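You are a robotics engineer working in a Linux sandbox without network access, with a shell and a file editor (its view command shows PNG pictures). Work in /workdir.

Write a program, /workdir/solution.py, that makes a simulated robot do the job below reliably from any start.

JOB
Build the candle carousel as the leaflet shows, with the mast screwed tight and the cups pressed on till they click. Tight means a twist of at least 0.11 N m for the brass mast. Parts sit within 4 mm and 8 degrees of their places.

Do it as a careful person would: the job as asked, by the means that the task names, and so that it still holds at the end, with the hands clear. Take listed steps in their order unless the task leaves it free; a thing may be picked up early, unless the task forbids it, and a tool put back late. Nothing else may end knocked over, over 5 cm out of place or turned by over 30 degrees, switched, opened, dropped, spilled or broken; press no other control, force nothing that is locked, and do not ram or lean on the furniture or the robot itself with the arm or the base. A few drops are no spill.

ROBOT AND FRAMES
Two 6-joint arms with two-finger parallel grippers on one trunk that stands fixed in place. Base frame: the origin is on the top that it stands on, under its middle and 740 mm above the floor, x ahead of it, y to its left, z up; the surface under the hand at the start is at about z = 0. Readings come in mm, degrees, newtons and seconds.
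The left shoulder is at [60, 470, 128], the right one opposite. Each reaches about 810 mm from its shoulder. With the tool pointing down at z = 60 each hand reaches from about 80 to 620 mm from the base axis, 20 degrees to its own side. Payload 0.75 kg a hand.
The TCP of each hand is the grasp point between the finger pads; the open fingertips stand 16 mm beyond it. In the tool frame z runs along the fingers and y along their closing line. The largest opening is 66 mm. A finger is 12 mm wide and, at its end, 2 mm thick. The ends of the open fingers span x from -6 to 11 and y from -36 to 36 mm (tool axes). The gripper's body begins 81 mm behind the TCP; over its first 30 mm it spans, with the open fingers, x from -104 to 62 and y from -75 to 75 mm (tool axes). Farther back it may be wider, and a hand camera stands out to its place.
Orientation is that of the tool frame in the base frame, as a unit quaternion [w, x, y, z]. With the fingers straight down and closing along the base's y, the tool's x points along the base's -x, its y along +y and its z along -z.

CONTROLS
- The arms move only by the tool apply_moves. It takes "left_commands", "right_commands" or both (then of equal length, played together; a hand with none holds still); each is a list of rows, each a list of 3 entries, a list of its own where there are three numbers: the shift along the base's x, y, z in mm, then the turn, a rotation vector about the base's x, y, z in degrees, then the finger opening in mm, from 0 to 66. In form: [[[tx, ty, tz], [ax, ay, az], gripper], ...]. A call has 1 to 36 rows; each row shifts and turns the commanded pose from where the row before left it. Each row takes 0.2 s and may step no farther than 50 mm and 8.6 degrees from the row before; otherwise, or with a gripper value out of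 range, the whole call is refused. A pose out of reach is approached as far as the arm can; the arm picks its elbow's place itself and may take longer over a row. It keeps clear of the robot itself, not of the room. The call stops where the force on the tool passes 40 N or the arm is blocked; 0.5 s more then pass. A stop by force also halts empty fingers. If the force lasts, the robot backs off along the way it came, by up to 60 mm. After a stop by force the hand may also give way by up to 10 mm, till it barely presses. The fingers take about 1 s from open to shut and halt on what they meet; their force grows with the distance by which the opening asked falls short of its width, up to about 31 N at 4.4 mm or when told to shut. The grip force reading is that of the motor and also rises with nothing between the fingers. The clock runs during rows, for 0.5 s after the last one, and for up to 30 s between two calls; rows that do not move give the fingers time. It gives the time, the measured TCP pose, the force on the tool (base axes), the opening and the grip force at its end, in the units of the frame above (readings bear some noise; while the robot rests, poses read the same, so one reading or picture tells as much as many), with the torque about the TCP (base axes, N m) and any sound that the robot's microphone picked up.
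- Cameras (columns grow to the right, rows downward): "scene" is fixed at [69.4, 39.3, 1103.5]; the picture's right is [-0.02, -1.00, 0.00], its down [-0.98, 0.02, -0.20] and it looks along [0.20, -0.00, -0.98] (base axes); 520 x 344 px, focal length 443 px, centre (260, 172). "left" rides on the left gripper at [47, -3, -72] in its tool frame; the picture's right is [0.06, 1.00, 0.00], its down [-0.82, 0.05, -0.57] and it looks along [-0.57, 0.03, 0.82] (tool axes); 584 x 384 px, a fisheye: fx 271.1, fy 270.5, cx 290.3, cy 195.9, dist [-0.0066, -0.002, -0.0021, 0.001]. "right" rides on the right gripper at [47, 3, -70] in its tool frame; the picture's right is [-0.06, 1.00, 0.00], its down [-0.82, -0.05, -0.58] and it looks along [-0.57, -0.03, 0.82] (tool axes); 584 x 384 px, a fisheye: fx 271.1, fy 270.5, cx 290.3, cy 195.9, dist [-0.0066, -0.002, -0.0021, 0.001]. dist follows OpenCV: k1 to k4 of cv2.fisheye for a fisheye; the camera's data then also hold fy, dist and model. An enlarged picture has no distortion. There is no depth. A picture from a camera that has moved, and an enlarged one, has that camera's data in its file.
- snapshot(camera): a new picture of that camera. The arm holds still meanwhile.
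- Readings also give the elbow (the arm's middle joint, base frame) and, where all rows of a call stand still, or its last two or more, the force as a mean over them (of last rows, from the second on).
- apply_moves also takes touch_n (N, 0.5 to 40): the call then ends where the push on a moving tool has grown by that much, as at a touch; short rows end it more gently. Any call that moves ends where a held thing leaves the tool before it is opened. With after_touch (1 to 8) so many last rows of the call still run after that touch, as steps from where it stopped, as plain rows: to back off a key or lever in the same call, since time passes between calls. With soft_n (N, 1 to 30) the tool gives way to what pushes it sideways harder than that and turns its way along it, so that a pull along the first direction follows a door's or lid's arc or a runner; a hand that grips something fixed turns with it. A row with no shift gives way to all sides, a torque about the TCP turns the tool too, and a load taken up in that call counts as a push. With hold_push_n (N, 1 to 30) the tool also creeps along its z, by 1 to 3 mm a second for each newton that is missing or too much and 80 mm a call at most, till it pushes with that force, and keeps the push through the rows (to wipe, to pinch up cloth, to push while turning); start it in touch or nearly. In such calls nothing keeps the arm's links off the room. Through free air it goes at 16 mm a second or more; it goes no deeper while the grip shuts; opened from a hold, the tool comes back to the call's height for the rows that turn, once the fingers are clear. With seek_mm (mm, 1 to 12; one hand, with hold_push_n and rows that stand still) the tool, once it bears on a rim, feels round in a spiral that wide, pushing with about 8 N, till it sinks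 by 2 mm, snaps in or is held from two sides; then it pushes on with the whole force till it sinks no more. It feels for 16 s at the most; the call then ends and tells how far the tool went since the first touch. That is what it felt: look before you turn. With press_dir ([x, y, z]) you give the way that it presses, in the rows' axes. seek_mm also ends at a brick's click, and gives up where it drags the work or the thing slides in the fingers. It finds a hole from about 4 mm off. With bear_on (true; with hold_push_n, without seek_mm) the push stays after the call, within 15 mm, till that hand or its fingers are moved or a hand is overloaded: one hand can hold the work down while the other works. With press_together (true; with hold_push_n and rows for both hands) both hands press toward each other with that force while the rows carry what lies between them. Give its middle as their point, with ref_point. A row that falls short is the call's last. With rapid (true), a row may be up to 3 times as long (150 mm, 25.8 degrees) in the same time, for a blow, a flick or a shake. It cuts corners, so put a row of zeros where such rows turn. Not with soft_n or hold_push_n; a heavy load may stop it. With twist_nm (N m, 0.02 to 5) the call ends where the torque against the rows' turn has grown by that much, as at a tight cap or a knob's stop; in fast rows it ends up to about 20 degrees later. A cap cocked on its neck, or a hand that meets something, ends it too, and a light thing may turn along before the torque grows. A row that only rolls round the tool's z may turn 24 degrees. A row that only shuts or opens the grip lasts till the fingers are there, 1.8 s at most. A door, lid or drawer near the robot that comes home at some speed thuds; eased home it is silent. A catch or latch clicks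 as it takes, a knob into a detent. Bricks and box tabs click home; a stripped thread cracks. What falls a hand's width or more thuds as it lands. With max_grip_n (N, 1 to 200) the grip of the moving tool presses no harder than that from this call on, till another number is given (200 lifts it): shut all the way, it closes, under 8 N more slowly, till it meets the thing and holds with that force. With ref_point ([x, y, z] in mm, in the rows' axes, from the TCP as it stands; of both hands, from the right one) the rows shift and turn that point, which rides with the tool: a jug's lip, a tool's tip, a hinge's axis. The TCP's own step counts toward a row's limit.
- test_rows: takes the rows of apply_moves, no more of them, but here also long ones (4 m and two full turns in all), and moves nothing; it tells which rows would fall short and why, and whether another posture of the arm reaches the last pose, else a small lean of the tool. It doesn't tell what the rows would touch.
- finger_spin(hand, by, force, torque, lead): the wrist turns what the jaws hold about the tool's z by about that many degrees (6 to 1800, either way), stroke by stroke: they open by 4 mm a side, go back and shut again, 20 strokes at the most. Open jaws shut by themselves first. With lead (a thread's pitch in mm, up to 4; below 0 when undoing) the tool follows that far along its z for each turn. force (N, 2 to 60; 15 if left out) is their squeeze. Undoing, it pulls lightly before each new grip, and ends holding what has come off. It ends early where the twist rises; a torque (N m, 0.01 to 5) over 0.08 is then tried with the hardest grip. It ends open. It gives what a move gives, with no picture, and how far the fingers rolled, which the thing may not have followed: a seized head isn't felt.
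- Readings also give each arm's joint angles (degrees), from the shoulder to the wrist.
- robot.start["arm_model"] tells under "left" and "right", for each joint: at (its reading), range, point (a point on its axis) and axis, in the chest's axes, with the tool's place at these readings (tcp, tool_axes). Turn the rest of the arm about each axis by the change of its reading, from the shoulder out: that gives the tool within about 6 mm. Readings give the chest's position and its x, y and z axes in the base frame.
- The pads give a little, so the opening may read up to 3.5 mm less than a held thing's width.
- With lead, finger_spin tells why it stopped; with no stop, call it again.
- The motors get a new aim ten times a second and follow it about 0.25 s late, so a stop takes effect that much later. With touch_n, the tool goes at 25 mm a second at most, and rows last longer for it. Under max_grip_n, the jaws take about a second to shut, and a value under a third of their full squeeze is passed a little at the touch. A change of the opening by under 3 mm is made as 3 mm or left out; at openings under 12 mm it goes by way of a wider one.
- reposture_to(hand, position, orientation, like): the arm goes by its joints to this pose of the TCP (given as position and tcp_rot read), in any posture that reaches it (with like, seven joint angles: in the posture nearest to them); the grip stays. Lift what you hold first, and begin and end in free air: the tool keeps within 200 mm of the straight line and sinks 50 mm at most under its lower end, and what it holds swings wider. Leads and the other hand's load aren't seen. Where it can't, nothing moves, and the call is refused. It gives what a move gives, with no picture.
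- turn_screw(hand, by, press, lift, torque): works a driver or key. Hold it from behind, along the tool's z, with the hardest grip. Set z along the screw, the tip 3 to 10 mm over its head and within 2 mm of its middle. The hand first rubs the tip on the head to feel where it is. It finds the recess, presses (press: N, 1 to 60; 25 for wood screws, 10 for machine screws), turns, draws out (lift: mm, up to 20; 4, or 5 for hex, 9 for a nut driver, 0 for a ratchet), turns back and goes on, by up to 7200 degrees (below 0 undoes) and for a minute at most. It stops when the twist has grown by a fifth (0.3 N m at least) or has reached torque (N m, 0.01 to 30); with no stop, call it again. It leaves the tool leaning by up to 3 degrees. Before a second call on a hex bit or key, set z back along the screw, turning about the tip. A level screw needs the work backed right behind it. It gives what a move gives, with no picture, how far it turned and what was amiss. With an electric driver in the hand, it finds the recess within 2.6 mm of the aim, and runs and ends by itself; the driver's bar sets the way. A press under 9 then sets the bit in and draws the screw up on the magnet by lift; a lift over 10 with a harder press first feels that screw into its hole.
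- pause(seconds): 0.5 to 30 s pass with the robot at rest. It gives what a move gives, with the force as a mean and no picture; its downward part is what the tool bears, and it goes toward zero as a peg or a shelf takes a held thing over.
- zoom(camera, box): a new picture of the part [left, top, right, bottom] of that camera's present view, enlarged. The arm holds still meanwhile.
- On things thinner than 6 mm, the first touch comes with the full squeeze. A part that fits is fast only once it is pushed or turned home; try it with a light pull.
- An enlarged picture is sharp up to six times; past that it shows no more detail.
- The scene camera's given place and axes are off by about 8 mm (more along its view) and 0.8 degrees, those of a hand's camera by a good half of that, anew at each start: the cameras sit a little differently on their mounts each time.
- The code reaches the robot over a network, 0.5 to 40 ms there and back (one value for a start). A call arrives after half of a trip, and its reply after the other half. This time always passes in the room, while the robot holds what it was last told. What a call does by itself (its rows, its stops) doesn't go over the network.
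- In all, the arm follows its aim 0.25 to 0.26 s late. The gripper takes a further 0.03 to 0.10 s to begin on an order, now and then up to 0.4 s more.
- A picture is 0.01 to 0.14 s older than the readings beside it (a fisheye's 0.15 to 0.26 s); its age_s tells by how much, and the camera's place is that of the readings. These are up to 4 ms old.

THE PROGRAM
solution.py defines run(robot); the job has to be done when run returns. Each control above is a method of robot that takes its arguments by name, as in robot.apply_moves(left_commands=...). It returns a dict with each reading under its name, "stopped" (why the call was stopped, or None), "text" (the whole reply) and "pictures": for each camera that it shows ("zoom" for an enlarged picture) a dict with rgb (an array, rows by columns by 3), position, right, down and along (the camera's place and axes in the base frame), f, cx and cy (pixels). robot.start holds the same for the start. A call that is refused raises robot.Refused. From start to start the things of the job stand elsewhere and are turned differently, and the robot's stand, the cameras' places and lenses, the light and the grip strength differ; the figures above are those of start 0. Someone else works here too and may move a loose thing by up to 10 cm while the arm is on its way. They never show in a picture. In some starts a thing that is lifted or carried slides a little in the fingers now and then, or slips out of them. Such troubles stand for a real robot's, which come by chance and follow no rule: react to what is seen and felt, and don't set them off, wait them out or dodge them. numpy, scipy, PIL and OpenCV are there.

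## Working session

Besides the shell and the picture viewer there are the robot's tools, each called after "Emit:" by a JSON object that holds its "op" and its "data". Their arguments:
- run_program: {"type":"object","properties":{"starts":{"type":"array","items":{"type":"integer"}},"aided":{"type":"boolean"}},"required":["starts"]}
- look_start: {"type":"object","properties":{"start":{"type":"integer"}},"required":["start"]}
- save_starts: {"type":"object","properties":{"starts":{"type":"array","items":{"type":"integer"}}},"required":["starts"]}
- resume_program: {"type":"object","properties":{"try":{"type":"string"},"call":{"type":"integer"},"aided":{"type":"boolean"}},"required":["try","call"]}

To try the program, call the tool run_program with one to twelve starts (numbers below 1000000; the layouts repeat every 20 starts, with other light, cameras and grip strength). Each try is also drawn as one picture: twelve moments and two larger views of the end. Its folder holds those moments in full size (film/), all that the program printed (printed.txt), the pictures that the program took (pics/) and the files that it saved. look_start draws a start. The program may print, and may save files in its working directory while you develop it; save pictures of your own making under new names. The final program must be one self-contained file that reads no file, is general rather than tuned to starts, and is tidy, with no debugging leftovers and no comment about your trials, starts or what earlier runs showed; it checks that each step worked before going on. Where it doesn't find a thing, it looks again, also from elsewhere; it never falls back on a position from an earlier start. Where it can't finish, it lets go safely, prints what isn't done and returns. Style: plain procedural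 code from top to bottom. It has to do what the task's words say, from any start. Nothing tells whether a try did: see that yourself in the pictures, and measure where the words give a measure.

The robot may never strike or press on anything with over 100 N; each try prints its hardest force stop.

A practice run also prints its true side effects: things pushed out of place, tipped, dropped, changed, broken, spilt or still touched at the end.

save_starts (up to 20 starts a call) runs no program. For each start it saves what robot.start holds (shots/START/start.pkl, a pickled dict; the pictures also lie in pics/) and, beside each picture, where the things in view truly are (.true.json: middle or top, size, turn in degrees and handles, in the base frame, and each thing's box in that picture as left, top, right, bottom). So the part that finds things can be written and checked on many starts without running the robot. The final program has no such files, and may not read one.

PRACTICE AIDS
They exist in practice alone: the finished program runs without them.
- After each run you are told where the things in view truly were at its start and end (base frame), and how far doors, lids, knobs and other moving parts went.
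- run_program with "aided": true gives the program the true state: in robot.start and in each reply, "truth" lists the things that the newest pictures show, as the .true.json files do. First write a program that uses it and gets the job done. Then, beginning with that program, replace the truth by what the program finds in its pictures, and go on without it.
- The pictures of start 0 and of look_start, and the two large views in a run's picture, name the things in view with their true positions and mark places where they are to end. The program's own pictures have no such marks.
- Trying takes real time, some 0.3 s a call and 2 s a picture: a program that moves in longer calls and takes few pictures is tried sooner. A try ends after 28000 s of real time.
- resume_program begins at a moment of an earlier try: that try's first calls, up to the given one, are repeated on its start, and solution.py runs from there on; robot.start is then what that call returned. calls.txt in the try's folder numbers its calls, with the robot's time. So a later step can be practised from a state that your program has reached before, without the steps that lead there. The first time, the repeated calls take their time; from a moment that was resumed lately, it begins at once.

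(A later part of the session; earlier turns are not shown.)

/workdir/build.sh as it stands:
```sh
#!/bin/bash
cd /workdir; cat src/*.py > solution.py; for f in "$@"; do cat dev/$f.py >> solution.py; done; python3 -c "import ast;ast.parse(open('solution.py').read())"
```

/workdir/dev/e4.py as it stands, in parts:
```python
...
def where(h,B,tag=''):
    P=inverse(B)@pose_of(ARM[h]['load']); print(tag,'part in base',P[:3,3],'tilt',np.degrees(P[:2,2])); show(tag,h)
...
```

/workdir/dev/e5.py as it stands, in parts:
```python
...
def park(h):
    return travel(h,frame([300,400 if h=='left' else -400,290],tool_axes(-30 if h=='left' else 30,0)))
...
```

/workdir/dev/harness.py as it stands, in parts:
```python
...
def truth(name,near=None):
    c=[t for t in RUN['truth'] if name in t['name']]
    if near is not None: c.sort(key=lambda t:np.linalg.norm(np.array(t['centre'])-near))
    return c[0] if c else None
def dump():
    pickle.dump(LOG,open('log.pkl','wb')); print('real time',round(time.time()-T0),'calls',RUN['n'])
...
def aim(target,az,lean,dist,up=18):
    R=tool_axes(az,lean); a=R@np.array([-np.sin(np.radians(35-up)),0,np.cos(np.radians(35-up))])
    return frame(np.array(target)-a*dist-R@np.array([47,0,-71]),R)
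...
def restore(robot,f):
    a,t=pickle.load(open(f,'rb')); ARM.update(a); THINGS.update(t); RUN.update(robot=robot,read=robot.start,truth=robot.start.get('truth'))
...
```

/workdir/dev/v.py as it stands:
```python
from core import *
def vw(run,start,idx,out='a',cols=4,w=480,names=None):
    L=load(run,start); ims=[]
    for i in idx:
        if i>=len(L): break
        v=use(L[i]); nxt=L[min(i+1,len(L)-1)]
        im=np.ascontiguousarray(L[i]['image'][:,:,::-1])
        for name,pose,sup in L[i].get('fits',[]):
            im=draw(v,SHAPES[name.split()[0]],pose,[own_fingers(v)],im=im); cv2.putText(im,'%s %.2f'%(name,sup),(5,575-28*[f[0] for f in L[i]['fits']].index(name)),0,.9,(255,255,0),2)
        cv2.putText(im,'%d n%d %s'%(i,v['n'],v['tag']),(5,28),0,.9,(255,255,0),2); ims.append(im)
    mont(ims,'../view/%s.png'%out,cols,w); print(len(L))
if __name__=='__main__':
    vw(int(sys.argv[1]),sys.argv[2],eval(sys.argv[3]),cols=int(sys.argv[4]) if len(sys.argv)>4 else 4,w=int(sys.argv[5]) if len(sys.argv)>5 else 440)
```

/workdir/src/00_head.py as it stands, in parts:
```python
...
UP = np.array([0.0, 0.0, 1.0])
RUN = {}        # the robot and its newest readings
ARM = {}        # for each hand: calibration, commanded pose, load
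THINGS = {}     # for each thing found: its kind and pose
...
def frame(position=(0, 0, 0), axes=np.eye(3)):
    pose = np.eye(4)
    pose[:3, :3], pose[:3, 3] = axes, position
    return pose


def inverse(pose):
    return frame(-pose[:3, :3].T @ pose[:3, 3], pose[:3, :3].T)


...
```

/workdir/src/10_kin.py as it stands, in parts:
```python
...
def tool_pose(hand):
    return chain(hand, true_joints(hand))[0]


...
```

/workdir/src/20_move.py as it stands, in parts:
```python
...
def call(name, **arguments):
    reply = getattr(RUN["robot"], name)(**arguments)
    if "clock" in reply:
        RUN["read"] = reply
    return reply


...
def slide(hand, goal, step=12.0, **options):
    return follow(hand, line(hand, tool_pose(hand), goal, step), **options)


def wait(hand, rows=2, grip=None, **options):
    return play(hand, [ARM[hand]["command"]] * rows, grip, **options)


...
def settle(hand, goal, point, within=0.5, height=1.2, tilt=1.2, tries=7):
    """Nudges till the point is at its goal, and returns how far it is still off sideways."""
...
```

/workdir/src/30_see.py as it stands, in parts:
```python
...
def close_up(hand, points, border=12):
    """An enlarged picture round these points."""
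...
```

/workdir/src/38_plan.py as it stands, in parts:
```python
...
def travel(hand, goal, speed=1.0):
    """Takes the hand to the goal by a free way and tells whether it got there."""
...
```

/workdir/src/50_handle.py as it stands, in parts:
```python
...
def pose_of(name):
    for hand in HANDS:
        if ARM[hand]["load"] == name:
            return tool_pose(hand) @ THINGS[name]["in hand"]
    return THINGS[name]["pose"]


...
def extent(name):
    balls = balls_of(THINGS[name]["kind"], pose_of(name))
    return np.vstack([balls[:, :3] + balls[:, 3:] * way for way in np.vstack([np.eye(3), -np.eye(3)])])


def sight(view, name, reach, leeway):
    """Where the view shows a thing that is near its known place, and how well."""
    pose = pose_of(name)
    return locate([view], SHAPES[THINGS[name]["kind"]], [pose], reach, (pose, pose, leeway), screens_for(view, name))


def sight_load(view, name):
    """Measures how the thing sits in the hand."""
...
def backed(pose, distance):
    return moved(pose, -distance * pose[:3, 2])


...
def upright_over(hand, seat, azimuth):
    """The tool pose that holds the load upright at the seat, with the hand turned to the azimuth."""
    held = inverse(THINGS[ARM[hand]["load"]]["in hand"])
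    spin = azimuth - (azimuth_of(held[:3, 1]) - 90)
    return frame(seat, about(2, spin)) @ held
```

View /workdir/view/a.png

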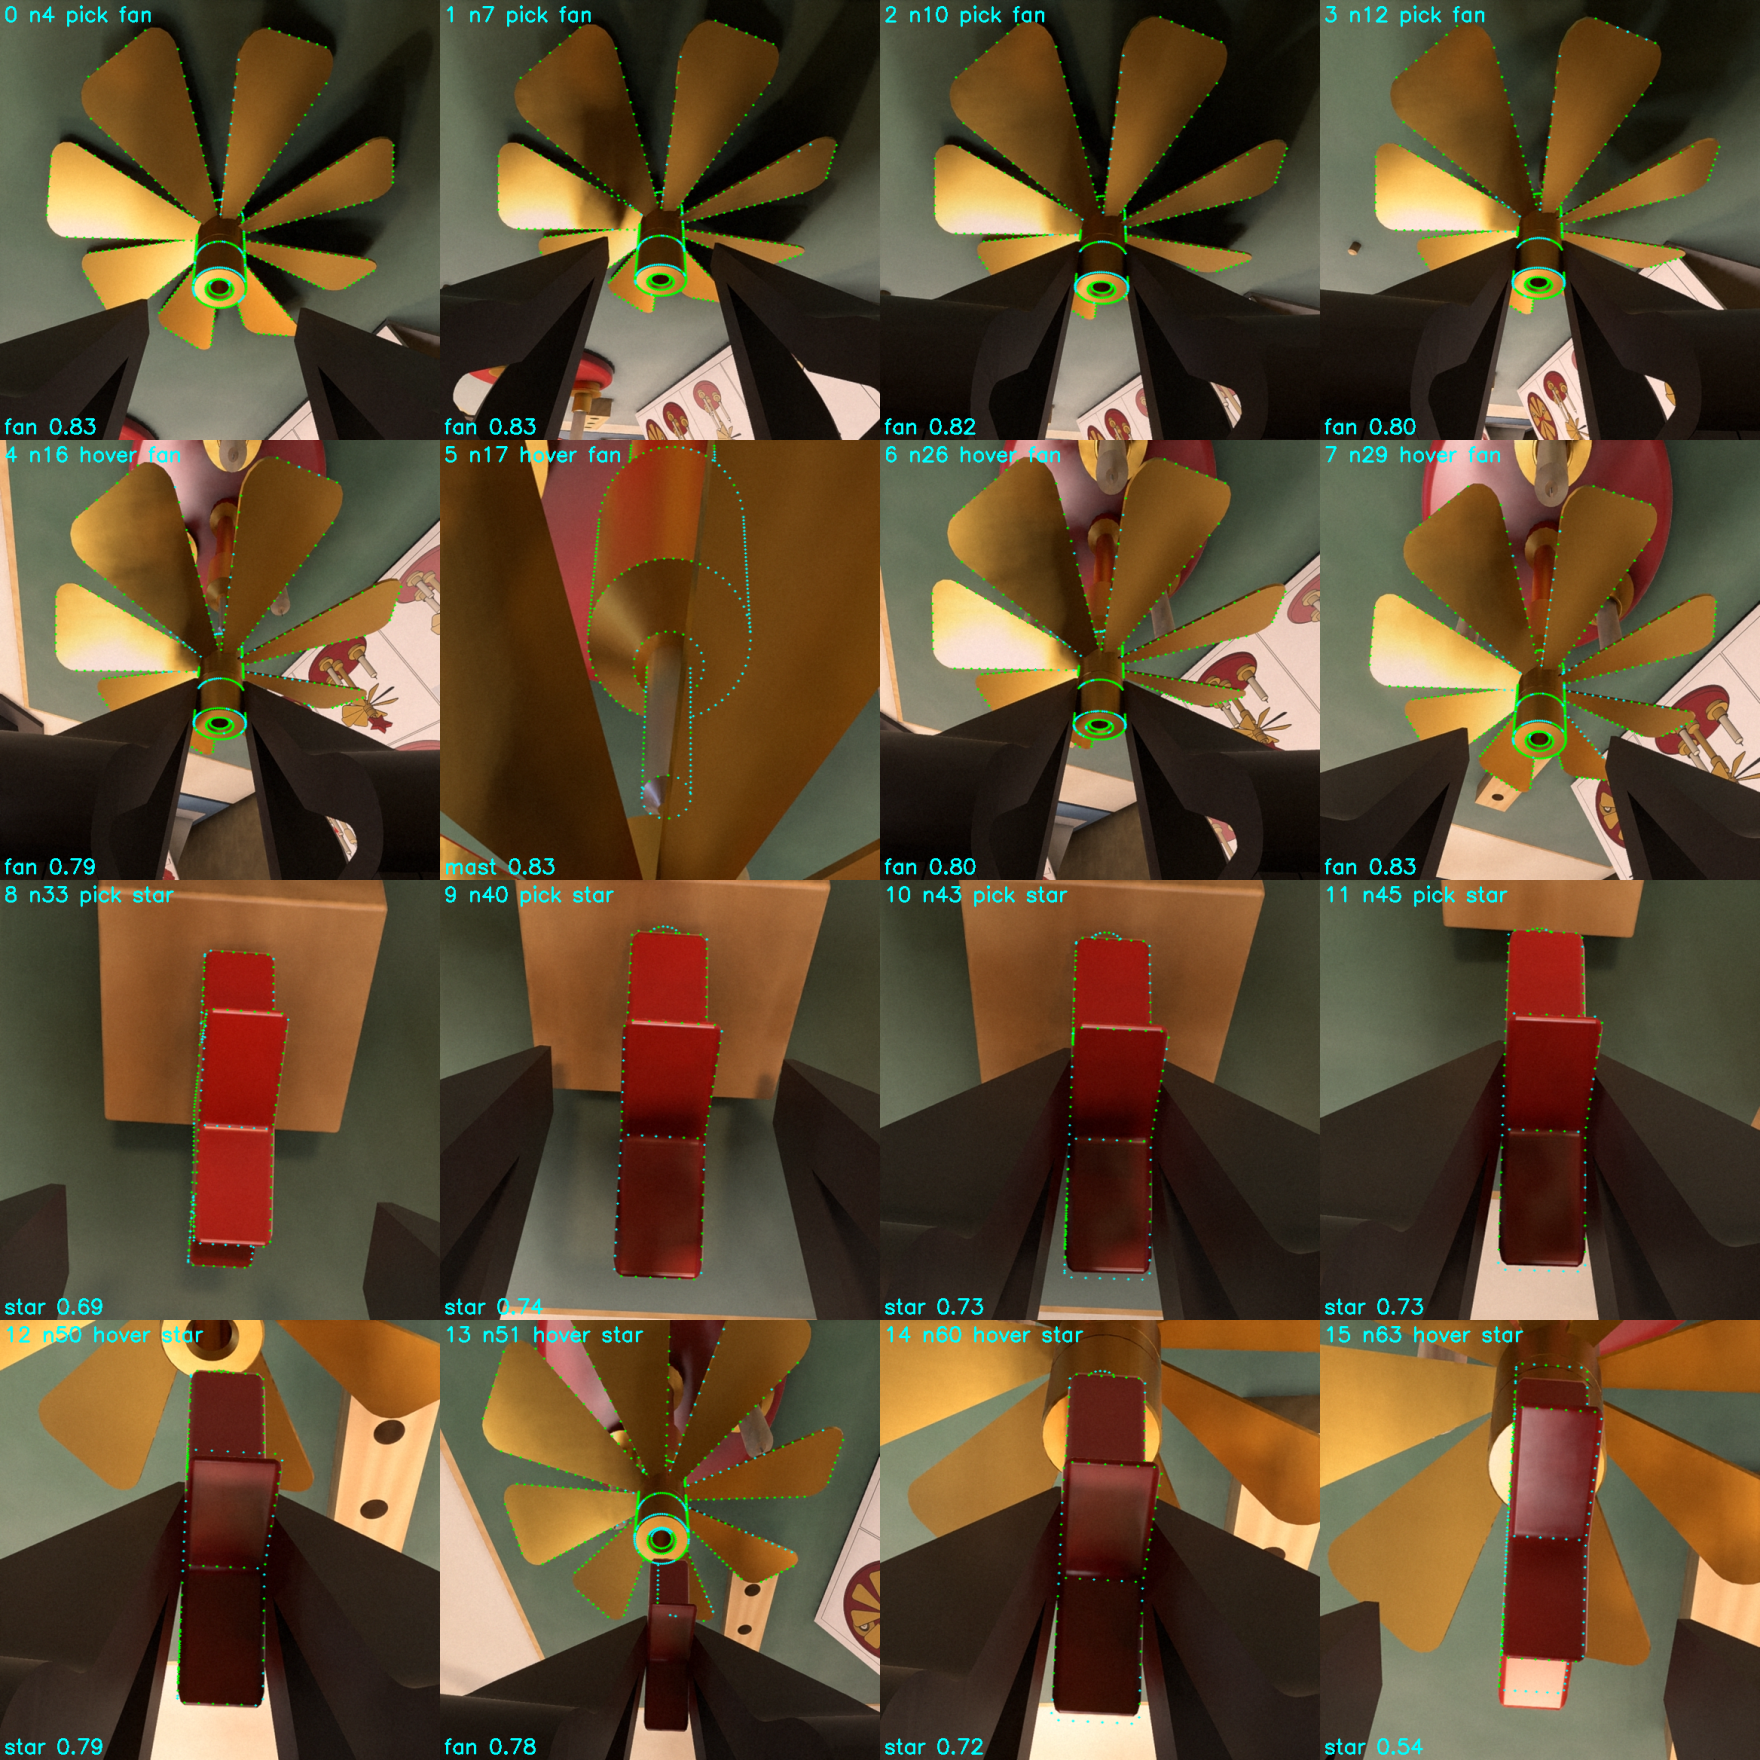

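```bash
cd /workdir; ls runs/026_start12; tail -22 runs/026_start12/calls.txt | cut -c1-150; cat > dev/x.py <<'E'
def tt(tag):
    print(tag,RUN['read']['clock'],*[(t['centre'],t['yaw'],t['tilt'],t['foot_top_z']) for t in (truth('fan'),truth('star'))])
def run(robot):
    restore(robot,'/workdir/runs/026_start12/state_54.pkl')
    h='left'; name='star'; th=THINGS[name]; B=THINGS['fan']['pose']@frame(26*UP)
    S=lambda g: upright_over(h,B[:3,3]+[0,0,g],-95)
    tt('hover'); slide(h,S(3),step=3,speed=0.15); where(h,B,'down'); tt('down')
    for i in range(3):
        settle(h,S(0.5),th['in hand'][:3,3],0.4,0.8,0.6); where(h,B,'settle'); tt('settle')
        sight_load(close_up(h,extent(name)),name); where(h,B,'seen')
    wait(h,3,14); tt('open 14')
    for i in range(3): call('pause',seconds=1); tt('pause')
    wait(h,3,30); tt('open 30')
    for i in range(6): call('pause',seconds=i+0.5); tt('pause')
    th['pose']=pose_of(name); ARM[h]['load']=None
    slide(h,backed(tool_pose(h),50)); tt('back')
    park(h); tt('park')
    for i in range(3): call('pause',seconds=10); tt('pause')
    for az in (-30,-100):
        travel(h,aim(B[:3,3]+[0,0,10],az,50,190)); wait(h,1); v=close_up(h,np.vstack([extent('fan'),extent('star')]))
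        for n in ('fan','star'):
            p,s=sight(v,n,6,[3,3,1,6,6,6]); print(n,(inverse(THINGS['mast']['pose'])@p)[:3,3],np.degrees(p[:2,2]),s)
    dump()
E
./build.sh harness e4 e5 e6 x
```

```text
calls.txt
film
film.png
log.pkl
pics
printed.txt
solution.py
state_20.pkl
state_29.pkl
state_55.pkl
state_63.pkl
385 506.6 s apply_moves
386 506.7 s zoom
387 515.0 s apply_moves
388 517.3 s apply_moves
389 518.0 s apply_moves
390 518.8 s apply_moves
391 518.8 s zoom
392 519.3 s zoom
393 520.5 s apply_moves
394 521.2 s apply_moves
395 521.9 s apply_moves
396 522.7 s apply_moves
397 524.5 s apply_moves
398 525.6 s apply_moves
399 526.7 s apply_moves
400 527.7 s apply_moves
401 527.7 s zoom
402 530.1 s apply_moves
403 531.5 s apply_moves
404 531.5 s zoom
405 537.5 s pause
406 541.9 s apply_moves
```

```bash
cd /workdir; sed -i 's/state_54/state_55/' dev/x.py; ./build.sh harness e4 e5 e6 x
```

```text
(no output)
```

Emit:
{"op": "resume_program", "data": {"try": "runs/026_start12", "call": 396, "aided": true}}

```text
start 12: the program ran to its end; ended at 612 s after 39 calls; force stops 0; side effects: none; picture: runs/027_start12/film.png
truly, at the start (base frame, mm): chime candle middle [375.0, -140.0, 53.0], turned -90.0 degrees; chime candle middle [375.0, -190.0, 53.0], turned -90.0 degrees; chime candle middle [375.0, -240.0, 53.0], turned -90.0 degrees; brass fan wheel middle [355.0, 245.0, 29.0], turned -90.0 degrees; red star middle [215.0, 250.0, 43.0], turned -90.0 degrees; brass mast middle [245.0, 145.0, 84.0], turned -90.0 degrees; brass candle cup middle [300.0, -194.0, 24.0], turned 49.0 degrees; brass candle cup middle [160.0, -222.0, 24.0], turned -33.0 degrees; brass candle cup middle [185.0, -45.0, 24.0], turned 60.0 degrees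; red iron base middle [305.0, 10.0, 21.0], turned -90.0 degrees; green work board middle [395.0, 10.0, 18.0], turned -90.0 degrees; leaflet middle [549.0, 10.0, 142.0], turned -90.0 degrees
truly, at the end (base frame, mm): chime candle middle [346.0, 5.0, 72.0], turned 83.0 degrees; chime candle middle [279.0, 51.0, 72.0], turned -36.0 degrees; chime candle middle [272.0, -30.0, 72.0], turned -109.0 degrees; brass fan wheel middle [300.0, 10.0, 171.0], turned -81.0 degrees; red star middle [302.0, 15.0, 207.0], turned 84.0 degrees; brass mast middle [299.0, 9.0, 98.0], turned -13.0 degrees; brass candle cup middle [346.0, 5.0, 38.0], turned -146.0 degrees; brass candle cup middle [272.0, -29.0, 38.0], turned 174.0 degrees; brass candle cup middle [280.0, 52.0, 38.0], turned 1.0 degrees; red iron base middle [299.0, 9.0, 21.0], turned -95.0 degrees; green work board middle [395.0, 10.0, 18.0], turned -90.0 degrees; leaflet middle [549.0, 10.0, 142.0], turned -90.0 degrees; soap bar middle [260.0, -735.0, 9.0], turned -2.0 degrees
n part in base [ 0.02 -0.42 -0.46] tilt [-0.06 -1.46]
seen: open 9.0 grip 18.1 F [4.9, -9.9, 2.3] T [-0.13, -0.1, 0.07]
settle part in base [ 0.47 -0.15  1.61] tilt [ 0.42 -1.06]
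settle: open 9.0 grip 18.1 F [1.5, -2.1, -0.4] T [0.24, 0.07, -0.02]
settle 534.6 ([300.0, 10.0, 171.0], -81.0, 2, [148.0, 194.0]) ([301.0, 10.0, 210.0], 85.0, 1, [180.0, 240.0])
seen part in base [0.61 0.4  1.64] tilt [ 0.27 -1.54]
seen: open 9.0 grip 18.1 F [1.5, -2.1, -0.4] T [0.24, 0.07, -0.02]
open 14 536.2 ([300.0, 10.0, 171.0], -81.0, 5, [144.0, 198.0]) ([302.0, 15.0, 207.0], 84.0, 11, [173.0, 241.0])
pause 537.7 ([300.0, 10.0, 171.0], -81.0, 5, [144.0, 198.0]) ([302.0, 15.0, 207.0], 84.0, 11, [173.0, 241.0])
pause 539.2 ([300.0, 10.0, 171.0], -81.0, 5, [144.0, 198.0]) ([302.0, 15.0, 207.0], 84.0, 11, [173.0, 241.0])
pause 540.8 ([300.0, 10.0, 171.0], -81.0, 5, [144.0, 198.0]) ([302.0, 15.0, 207.0], 84.0, 11, [173.0, 241.0])
open 30 542.1 ([300.0, 10.0, 171.0], -81.0, 5, [144.0, 198.0]) ([302.0, 15.0, 207.0], 84.0, 11, [173.0, 241.0])
pause 543.1 ([300.0, 10.0, 171.0], -81.0, 5, [144.0, 198.0]) ([302.0, 15.0, 207.0], 84.0, 11, [173.0, 241.0])
pause 545.1 ([300.0, 10.0, 171.0], -81.0, 5, [144.0, 198.0]) ([302.0, 15.0, 207.0], 84.0, 11, [173.0, 241.0])
pause 548.2 ([300.0, 10.0, 171.0], -81.0, 5, [144.0, 198.0]) ([302.0, 15.0, 207.0], 84.0, 11, [173.0, 241.0])
pause 552.2 ([300.0, 10.0, 171.0], -81.0, 5, [144.0, 198.0]) ([302.0, 15.0, 207.0], 84.0, 11, [173.0, 241.0])
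pause 557.2 ([300.0, 10.0, 171.0], -81.0, 5, [144.0, 198.0]) ([302.0, 15.0, 207.0], 84.0, 11, [173.0, 241.0])
pause 563.2 ([300.0, 10.0, 171.0], -81.0, 5, [144.0, 198.0]) ([302.0, 15.0, 207.0], 84.0, 11, [173.0, 241.0])
back 564.8 ([300.0, 10.0, 171.0], -81.0, 5, [144.0, 198.0]) ([302.0, 15.0, 207.0], 84.0, 11, [173.0, 241.0])
park 569.1 ([300.0, 10.0, 171.0], -81.0, 5, [144.0, 198.0]) ([302.0, 15.0, 207.0], 84.0, 11, [173.0, 241.0])
pause 579.6 ([300.0, 10.0, 171.0], -81.0, 5, [144.0, 198.0]) ([302.0, 15.0, 207.0], 84.0, 11, [173.0, 241.0])
pause 590.2 ([300.0, 10.0, 171.0], -81.0, 5, [144.0, 198.0]) ([302.0, 15.0, 207.0], 84.0, 11, [173.0, 241.0])
pause 600.7 ([300.0, 10.0, 171.0], -81.0, 5, [144.0, 198.0]) ([302.0, 15.0, 207.0], 84.0, 11, [173.0, 241.0])
fan [ -0.46  -0.92 128.03] [2.22 4.  ] 0.8015712974688617
star [ -1.38   0.62 158.04] [-5.83 14.71] 0.5099946388695155
fan [ -0.33  -0.53 127.98] [1.97 4.18] 0.7178306280722021
star [  0.51   0.33 158.74] [3.48 8.64] 0.6377017493306014
real time 161 calls 39
```

```bash
cd /workdir; grep -v "grip" runs/027_start12/printed.txt | head -50; cd dev; python3 v.py 27 12 "range(3,5)" 2 700
```

```text
hover 522.7 ([300.0, 9.0, 171.0], -80.0, 0, [151.0, 191.0]) ([300.0, 10.0, 223.0], 85.0, 1, [193.0, 254.0])
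down part in base [-1.47  0.95  0.63] tilt [ 0.46 -0.09]
down 524.2 ([299.0, 10.0, 171.0], -81.0, 5, [145.0, 197.0]) ([298.0, 10.0, 208.0], 85.0, 1, [178.0, 239.0])
settle part in base [ 0.41 -0.18  0.81] tilt [0.08 0.15]
settle 525.6 ([299.0, 10.0, 171.0], -81.0, 3, [147.0, 195.0]) ([300.0, 10.0, 208.0], 85.0, 1, [178.0, 239.0])
seen part in base [0.55 0.65 0.58] tilt [-0.33 -1.4 ]
settle part in base [ 0.09 -0.02  0.05] tilt [ 0.13 -0.9 ]
settle 529.8 ([300.0, 9.0, 171.0], -81.0, 1, [150.0, 193.0]) ([300.0, 9.0, 208.0], 85.0, 1, [178.0, 238.0])
seen part in base [ 0.02 -0.42 -0.46] tilt [-0.06 -1.46]
settle part in base [ 0.47 -0.15  1.61] tilt [ 0.42 -1.06]
settle 534.6 ([300.0, 10.0, 171.0], -81.0, 2, [148.0, 194.0]) ([301.0, 10.0, 210.0], 85.0, 1, [180.0, 240.0])
seen part in base [0.61 0.4  1.64] tilt [ 0.27 -1.54]
open 14 536.2 ([300.0, 10.0, 171.0], -81.0, 5, [144.0, 198.0]) ([302.0, 15.0, 207.0], 84.0, 11, [173.0, 241.0])
pause 537.7 ([300.0, 10.0, 171.0], -81.0, 5, [144.0, 198.0]) ([302.0, 15.0, 207.0], 84.0, 11, [173.0, 241.0])
pause 539.2 ([300.0, 10.0, 171.0], -81.0, 5, [144.0, 198.0]) ([302.0, 15.0, 207.0], 84.0, 11, [173.0, 241.0])
pause 540.8 ([300.0, 10.0, 171.0], -81.0, 5, [144.0, 198.0]) ([302.0, 15.0, 207.0], 84.0, 11, [173.0, 241.0])
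open 30 542.1 ([300.0, 10.0, 171.0], -81.0, 5, [144.0, 198.0]) ([302.0, 15.0, 207.0], 84.0, 11, [173.0, 241.0])
pause 543.1 ([300.0, 10.0, 171.0], -81.0, 5, [144.0, 198.0]) ([302.0, 15.0, 207.0], 84.0, 11, [173.0, 241.0])
pause 545.1 ([300.0, 10.0, 171.0], -81.0, 5, [144.0, 198.0]) ([302.0, 15.0, 207.0], 84.0, 11, [173.0, 241.0])
pause 548.2 ([300.0, 10.0, 171.0], -81.0, 5, [144.0, 198.0]) ([302.0, 15.0, 207.0], 84.0, 11, [173.0, 241.0])
pause 552.2 ([300.0, 10.0, 171.0], -81.0, 5, [144.0, 198.0]) ([302.0, 15.0, 207.0], 84.0, 11, [173.0, 241.0])
pause 557.2 ([300.0, 10.0, 171.0], -81.0, 5, [144.0, 198.0]) ([302.0, 15.0, 207.0], 84.0, 11, [173.0, 241.0])
pause 563.2 ([300.0, 10.0, 171.0], -81.0, 5, [144.0, 198.0]) ([302.0, 15.0, 207.0], 84.0, 11, [173.0, 241.0])
back 564.8 ([300.0, 10.0, 171.0], -81.0, 5, [144.0, 198.0]) ([302.0, 15.0, 207.0], 84.0, 11, [173.0, 241.0])
park 569.1 ([300.0, 10.0, 171.0], -81.0, 5, [144.0, 198.0]) ([302.0, 15.0, 207.0], 84.0, 11, [173.0, 241.0])
pause 579.6 ([300.0, 10.0, 171.0], -81.0, 5, [144.0, 198.0]) ([302.0, 15.0, 207.0], 84.0, 11, [173.0, 241.0])
pause 590.2 ([300.0, 10.0, 171.0], -81.0, 5, [144.0, 198.0]) ([302.0, 15.0, 207.0], 84.0, 11, [173.0, 241.0])
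pause 600.7 ([300.0, 10.0, 171.0], -81.0, 5, [144.0, 198.0]) ([302.0, 15.0, 207.0], 84.0, 11, [173.0, 241.0])
fan [ -0.46  -0.92 128.03] [2.22 4.  ] 0.8015712974688617
star [ -1.38   0.62 158.04] [-5.83 14.71] 0.5099946388695155
fan [ -0.33  -0.53 127.98] [1.97 4.18] 0.7178306280722021
star [  0.51   0.33 158.74] [3.48 8.64] 0.6377017493306014
real time 161 calls 39
5
```

View /workdir/runs/027_start12/film.png

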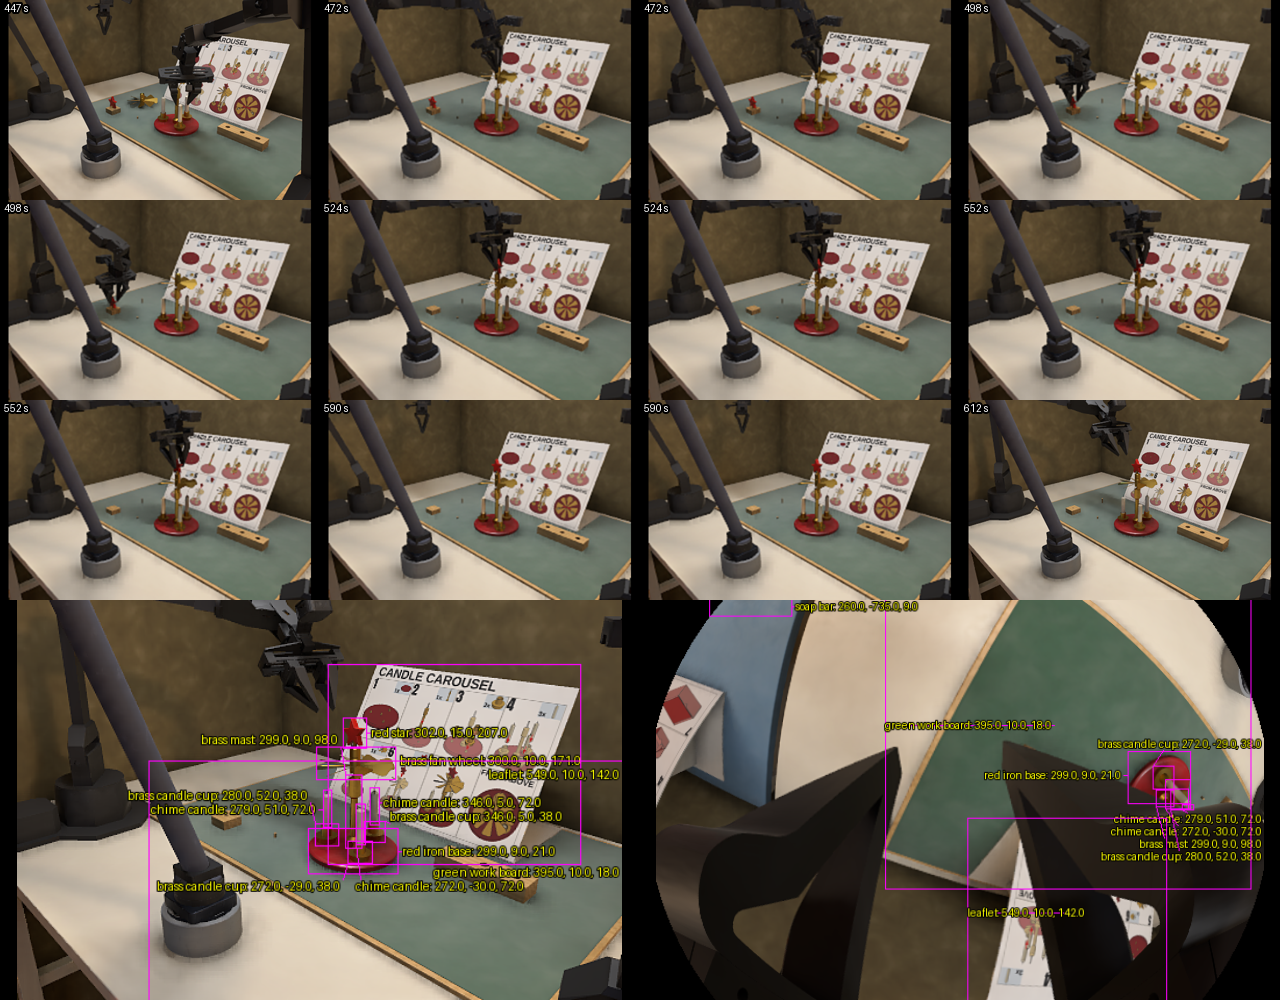

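```bash
cd /workdir; ls; wc -l src/*.py dev/*.py; cat build.sh; cat src/00_head.py src/10_kin.py src/20_move.py
```

```text
build.sh
dev
mont.py
pics
runs
shots
solution.py
src
start0
view
   82 src/00_head.py
   64 src/10_kin.py
  125 src/20_move.py
  257 src/30_see.py
   56 src/35_shapes.py
  130 src/38_plan.py
   61 src/40_calib.py
   91 src/50_handle.py
   47 dev/armcal.py
   19 dev/cal_base.py
   18 dev/cal_base2.py
   49 dev/core.py
   60 dev/dims.py
   13 dev/e1.py
   26 dev/e2.py
   25 dev/e3.py
   30 dev/e4.py
   19 dev/e5.py
   21 dev/e6.py
   22 dev/fing.py
   27 dev/fing2.py
   72 dev/harness.py
    8 dev/j1.py
   15 dev/kin0.py
    9 dev/ld.py
   43 dev/lib0.py
   18 dev/s1.py
   48 dev/s2.py
   31 dev/t.py
   20 dev/t2.py
   13 dev/v.py
   73 dev/vis0.py
   23 dev/x.py
 1615 total
#!/bin/bash
cd /workdir; cat src/*.py > solution.py; for f in "$@"; do cat dev/$f.py >> solution.py; done; python3 -c "import ast;ast.parse(open('solution.py').read())"
"""Builds the candle carousel: mast, three cups, three candles, fan wheel, star.

Lengths are in mm, angles in degrees, poses are 4 x 4 matrices in the base frame.
"""
import itertools

import cv2
import numpy as np
from scipy.ndimage import gaussian_filter1d, maximum_filter1d
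from scipy.optimize import least_squares
from scipy.spatial.transform import Rotation

HANDS = ("left", "right")
UP = np.array([0.0, 0.0, 1.0])
RUN = {}        # the robot and its newest readings
ARM = {}        # for each hand: calibration, commanded pose, load
THINGS = {}     # for each thing found: its kind and pose


# ---------------------------------------------------------------- geometry

def unit(v):
    v = np.asarray(v, float)
    return v / (np.linalg.norm(v, axis=-1, keepdims=True) + 1e-12)


def turn(vector):
    return Rotation.from_rotvec(np.radians(vector)).as_matrix()


def turn_of(matrix):
    return np.degrees(Rotation.from_matrix(matrix).as_rotvec())


def frame(position=(0, 0, 0), axes=np.eye(3)):
    pose = np.eye(4)
    pose[:3, :3], pose[:3, 3] = axes, position
    return pose


def inverse(pose):
    return frame(-pose[:3, :3].T @ pose[:3, 3], pose[:3, :3].T)


def carry(pose, points):
    return np.asarray(points, float) @ pose[:3, :3].T + pose[:3, 3]


def moved(pose, shift):
    return frame(pose[:3, 3] + shift, pose[:3, :3])


def twist(six):
    return frame(six[:3], turn(six[3:]))


def twist_of(pose):
    return np.r_[pose[:3, 3], turn_of(pose[:3, :3])]


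def heading(azimuth):
    return np.array([np.cos(np.radians(azimuth)), np.sin(np.radians(azimuth)), 0.0])


def azimuth_of(vector):
    return np.degrees(np.arctan2(vector[1], vector[0]))


def angle_between(a, b):
    return np.degrees(np.arccos(np.clip(unit(a) @ unit(b), -1, 1)))


def swing(a, b):
    """The shortest turn that takes direction a to direction b."""
    return turn(unit(np.cross(a, b)) * angle_between(a, b))


def tool_axes(azimuth, lean):
    """Fingers down, then leant so that they point toward the azimuth; the camera trails."""
    return turn([0, 0, azimuth]) @ turn([0, -lean, 0]) @ np.diag([-1.0, 1.0, -1.0])


# ---------------------------------------------------------------- the arms' kinematics

SHOULDER = {"left": np.array([60.0, 470.0, 128.0]), "right": np.array([60.0, -470.0, 128.0])}
UPPER_ARM, FOREARM, WRIST_TO_TCP = np.array([60.0, 0.0, 300.0]), 300.0, 200.0
FLANGE = np.array([[0.0, 0.0, 1.0], [0.0, 1.0, 0.0], [-1.0, 0.0, 0.0]])
JOINT_LOW = np.array([-165, -60, 14, -160, 14, -168])
JOINT_HIGH = np.array([165, 65, 160, 160, 119, 168])


def about(axis, angle):
    c, s = np.cos(np.radians(angle)), np.sin(np.radians(angle))
    i, j = (axis + 1) % 3, (axis + 2) % 3
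    axes = np.eye(3)
    axes[i, i], axes[j, j], axes[j, i], axes[i, j] = c, c, s, -s
    return axes


def chain(hand, q):
    """The tool's pose, the elbow and the wrist at these joint angles."""
    axes = about(2, q[0]) @ about(1, q[1])
    elbow = SHOULDER[hand] + axes @ UPPER_ARM
    axes = axes @ about(1, q[2] - 90)
    wrist = elbow + FOREARM * axes[:, 0]
    axes = axes @ about(0, q[3]) @ about(1, q[4]) @ about(0, q[5])
    return frame(wrist + WRIST_TO_TCP * axes[:, 0], axes @ FLANGE), elbow, wrist


def solve(hand, pose):
    """Joint angles, elbow up, for a tool pose; the arm is stretched where the pose is too far."""
    w = pose[:3, 3] - WRIST_TO_TCP * pose[:3, 2] - SHOULDER[hand]
    out, far, upper = np.hypot(w[0], w[1]), np.linalg.norm(w), np.linalg.norm(UPPER_ARM)
    rise = np.arctan2(w[2], out) + np.arccos(np.clip((upper**2 + far**2 - FOREARM**2) / (2 * upper * far), -1, 1))
    pitch = -np.degrees(np.arctan2(w[2] - upper * np.sin(rise), out - upper * np.cos(rise)))
    shoulder = np.degrees(np.arctan2(UPPER_ARM[2], UPPER_ARM[0]) - rise)
    m = (about(2, azimuth_of(w)) @ about(1, pitch)).T @ pose[:3, :3] @ FLANGE.T
    wrist = np.degrees([np.arctan2(m[1, 0], -m[2, 0]), np.arccos(np.clip(m[0, 0], -1, 1)), np.arctan2(m[0, 1], m[0, 2])])
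    return np.r_[azimuth_of(w), shoulder, pitch - shoulder + 90, wrist]


def joint_error(q, errors):
    """True minus read joint angles: an offset for each joint, and sag by its lever."""
    fore = np.cos(np.radians(q[1] + q[2] - 90))
    upper = np.sin(np.radians(q[1] + 11))
    return errors[:6] + np.array([0, errors[6] * (upper + fore), errors[7] * fore, 0, 0, 0])


def read_pose(hand):
    w, x, y, z = RUN["read"][hand + "_tcp_rot"]
    return frame(RUN["read"][hand + "_position"], Rotation.from_quat([x, y, z, w]).as_matrix())


def true_joints(hand):
    q = solve(hand, read_pose(hand))
    return q + joint_error(q, ARM[hand]["errors"])


def tool_pose(hand):
    return chain(hand, true_joints(hand))[0]


def opening(hand):
    return RUN["read"][hand + "_gripper_width"]


# ---------------------------------------------------------------- moving

JOINT_STEP = np.array([7.0, 6.0, 7.0, 12.0, 10.0, 14.0])
DEAD_BAND = np.array([0.11, 0.65, 0.27, 0.13, 0.16, 0.09])  # half the play that friction gives each joint
STIFFNESS = np.array([1.3, 5.5, 7.0, 1.2, 1.3, 0.15])       # N m for each degree that a joint lags
NIMBLE = np.array([0.1, 0.05, 0.15, 0.6, 0.6, 0.6])         # how readily each joint is used for small corrections


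def call(name, **arguments):
    reply = getattr(RUN["robot"], name)(**arguments)
    if "clock" in reply:
        RUN["read"] = reply
    return reply


def anchor(hand):
    """Tells the arm its whole pose anew, in free air, since rows only ever add to the last command."""
    arm = ARM[hand]
    pose = chain(hand, arm["command"])[0]
    x, y, z, w = Rotation.from_matrix(pose[:3, :3]).as_quat()
    call("reposture_to", hand=hand, position=pose[:3, 3].tolist(), orientation=[w, x, y, z], like=RUN["read"][hand + "_joint angles"])
    arm["anchored"] = True


def play(hand, joints, grip=None, **options):
    """Commands these joint angles, a row each. Returns the last reply."""
    arm = ARM[hand]
    if grip is not None:
        arm["grip"] = float(grip)
    for first in range(0, len(joints), 36):
        way, was = np.array([arm["command"], *joints[first:first + 36]]), read_pose(hand)
        poses = [chain(hand, q)[0] for q in way]
        rows = [[(b[:3, 3] - a[:3, 3]).round(3).tolist(), turn_of(b[:3, :3] @ a[:3, :3].T).round(3).tolist(), arm["grip"]]
                for a, b in zip(poses, poses[1:])]
        reply = call("apply_moves", **{hand + "_commands": rows}, **options)
        for step in np.diff(way, axis=0):
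            arm["slack"] = np.clip(arm["slack"] + step, -DEAD_BAND, DEAD_BAND)
        arm["command"] = way[-1]
        if reply["stopped"]:
            along = np.linspace(way[:-1], way[1:], 20).reshape(-1, 6)
            reached = way[0] + solve(hand, read_pose(hand)) - solve(hand, was)
            arm["command"] = along[np.linalg.norm(along - reached, axis=1).argmin()]
        if reply["stopped"] or "hold_push_n" in options:
            pose = chain(hand, arm["command"])[0]
            crept = read_pose(hand)[:3, 3] - was[:3, 3] - (pose[:3, 3] - poses[0][:3, 3])
            arm.update(command=solve(hand, moved(pose, crept)), anchored=False)
        if reply["stopped"]:
            break
    return reply


def paced(hand, start, goals, speed=1.0):
    """Rows from the start through the goals, small enough for the arm."""
    rows = []
    for goal in goals:
        count = max(1, int(np.ceil(np.max(np.abs(goal - start) / JOINT_STEP) / speed)))
        while True:
            steps = np.linspace(start, goal, count + 1)
            poses = [chain(hand, q)[0] for q in steps]
            sizes = [twist_of(inverse(a) @ b) for a, b in zip(poses, poses[1:])]
            if max(max(np.linalg.norm(s[:3]) / 40, np.linalg.norm(s[3:]) / 8) for s in sizes) <= speed:
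                break
            count += 1 + count // 6
        rows += list(steps[1:])
        start = goal
    return rows


def follow(hand, path, speed=1.0, **options):
    """Goes through a path of true joint angles, leading each joint by its dead band."""
    arm = ARM[hand]
    before = true_joints(hand)
    bias = arm["command"] - before - arm["slack"]
    goals, lead = [], arm["slack"]
    for q in path:
        lead = np.where(np.abs(q - before) > 0.03 + 0.2 * DEAD_BAND, np.sign(q - before) * DEAD_BAND, lead)
        goals.append(q + bias + lead)
        before = q
    return play(hand, paced(hand, arm["command"], goals, speed), **options)


def line(hand, start, goal, step=12.0):
    """Joint angles along the straight way between two tool poses."""
    change = turn_of(goal[:3, :3] @ start[:3, :3].T)
    shift = goal[:3, 3] - start[:3, 3]
    count = max(1, int(np.ceil(max(np.linalg.norm(shift) / step, np.linalg.norm(change) / 5))))
    return [solve(hand, frame(start[:3, 3] + shift * s, turn(change * s) @ start[:3, :3]))
            for s in np.arange(1, count + 1) / count]


def slide(hand, goal, step=12.0, **options):
    return follow(hand, line(hand, tool_pose(hand), goal, step), **options)


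def wait(hand, rows=2, grip=None, **options):
    return play(hand, [ARM[hand]["command"]] * rows, grip, **options)


def miss_of(pose, goal, point):
    return np.r_[carry(goal, point) - carry(pose, point), turn_of(goal[:3, :3] @ pose[:3, :3].T)]


def nudge(hand, goal, point, height=1.2, tilt=1.2):
    """One small move that takes a point of the tool frame toward its goal, mostly by the nimble joints."""
    q, scale = true_joints(hand), np.array([0.15, 0.15, 0.4 * height, 0.5 * tilt, 0.5 * tilt, 0.8])
    miss, *nudged = [miss_of(chain(hand, q + step)[0], goal, point) / scale for step in (0, *0.01 * np.eye(6))]
    slopes = (miss - nudged).T / 0.01
    return follow(hand, [q + 0.85 * np.linalg.solve(slopes.T @ slopes + np.diag(NIMBLE**-2), slopes.T @ miss)])


def settle(hand, goal, point, within=0.5, height=1.2, tilt=1.2, tries=7):
    """Nudges till the point is at its goal, and returns how far it is still off sideways."""
    for attempt in range(tries + 1):
        miss = miss_of(tool_pose(hand), goal, point)
        worst = max(np.hypot(*miss[:2]) / within, abs(miss[2]) / height, np.hypot(*miss[3:5]) / tilt)
        if attempt == tries or worst < 1 + 0.12 * attempt:
            return np.hypot(*miss[:2])
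        nudge(hand, goal, point, height, tilt)


def lag_for(hand, force):
    """By how much the command has to lead the joints for the tool to push with this force."""
    q = true_joints(hand)
    levers = np.array([chain(hand, q + 0.01 * one)[0][:3, 3] - chain(hand, q)[0][:3, 3] for one in np.eye(6)])
    return levers @ force / np.radians(0.01) / 1000 / STIFFNESS
```

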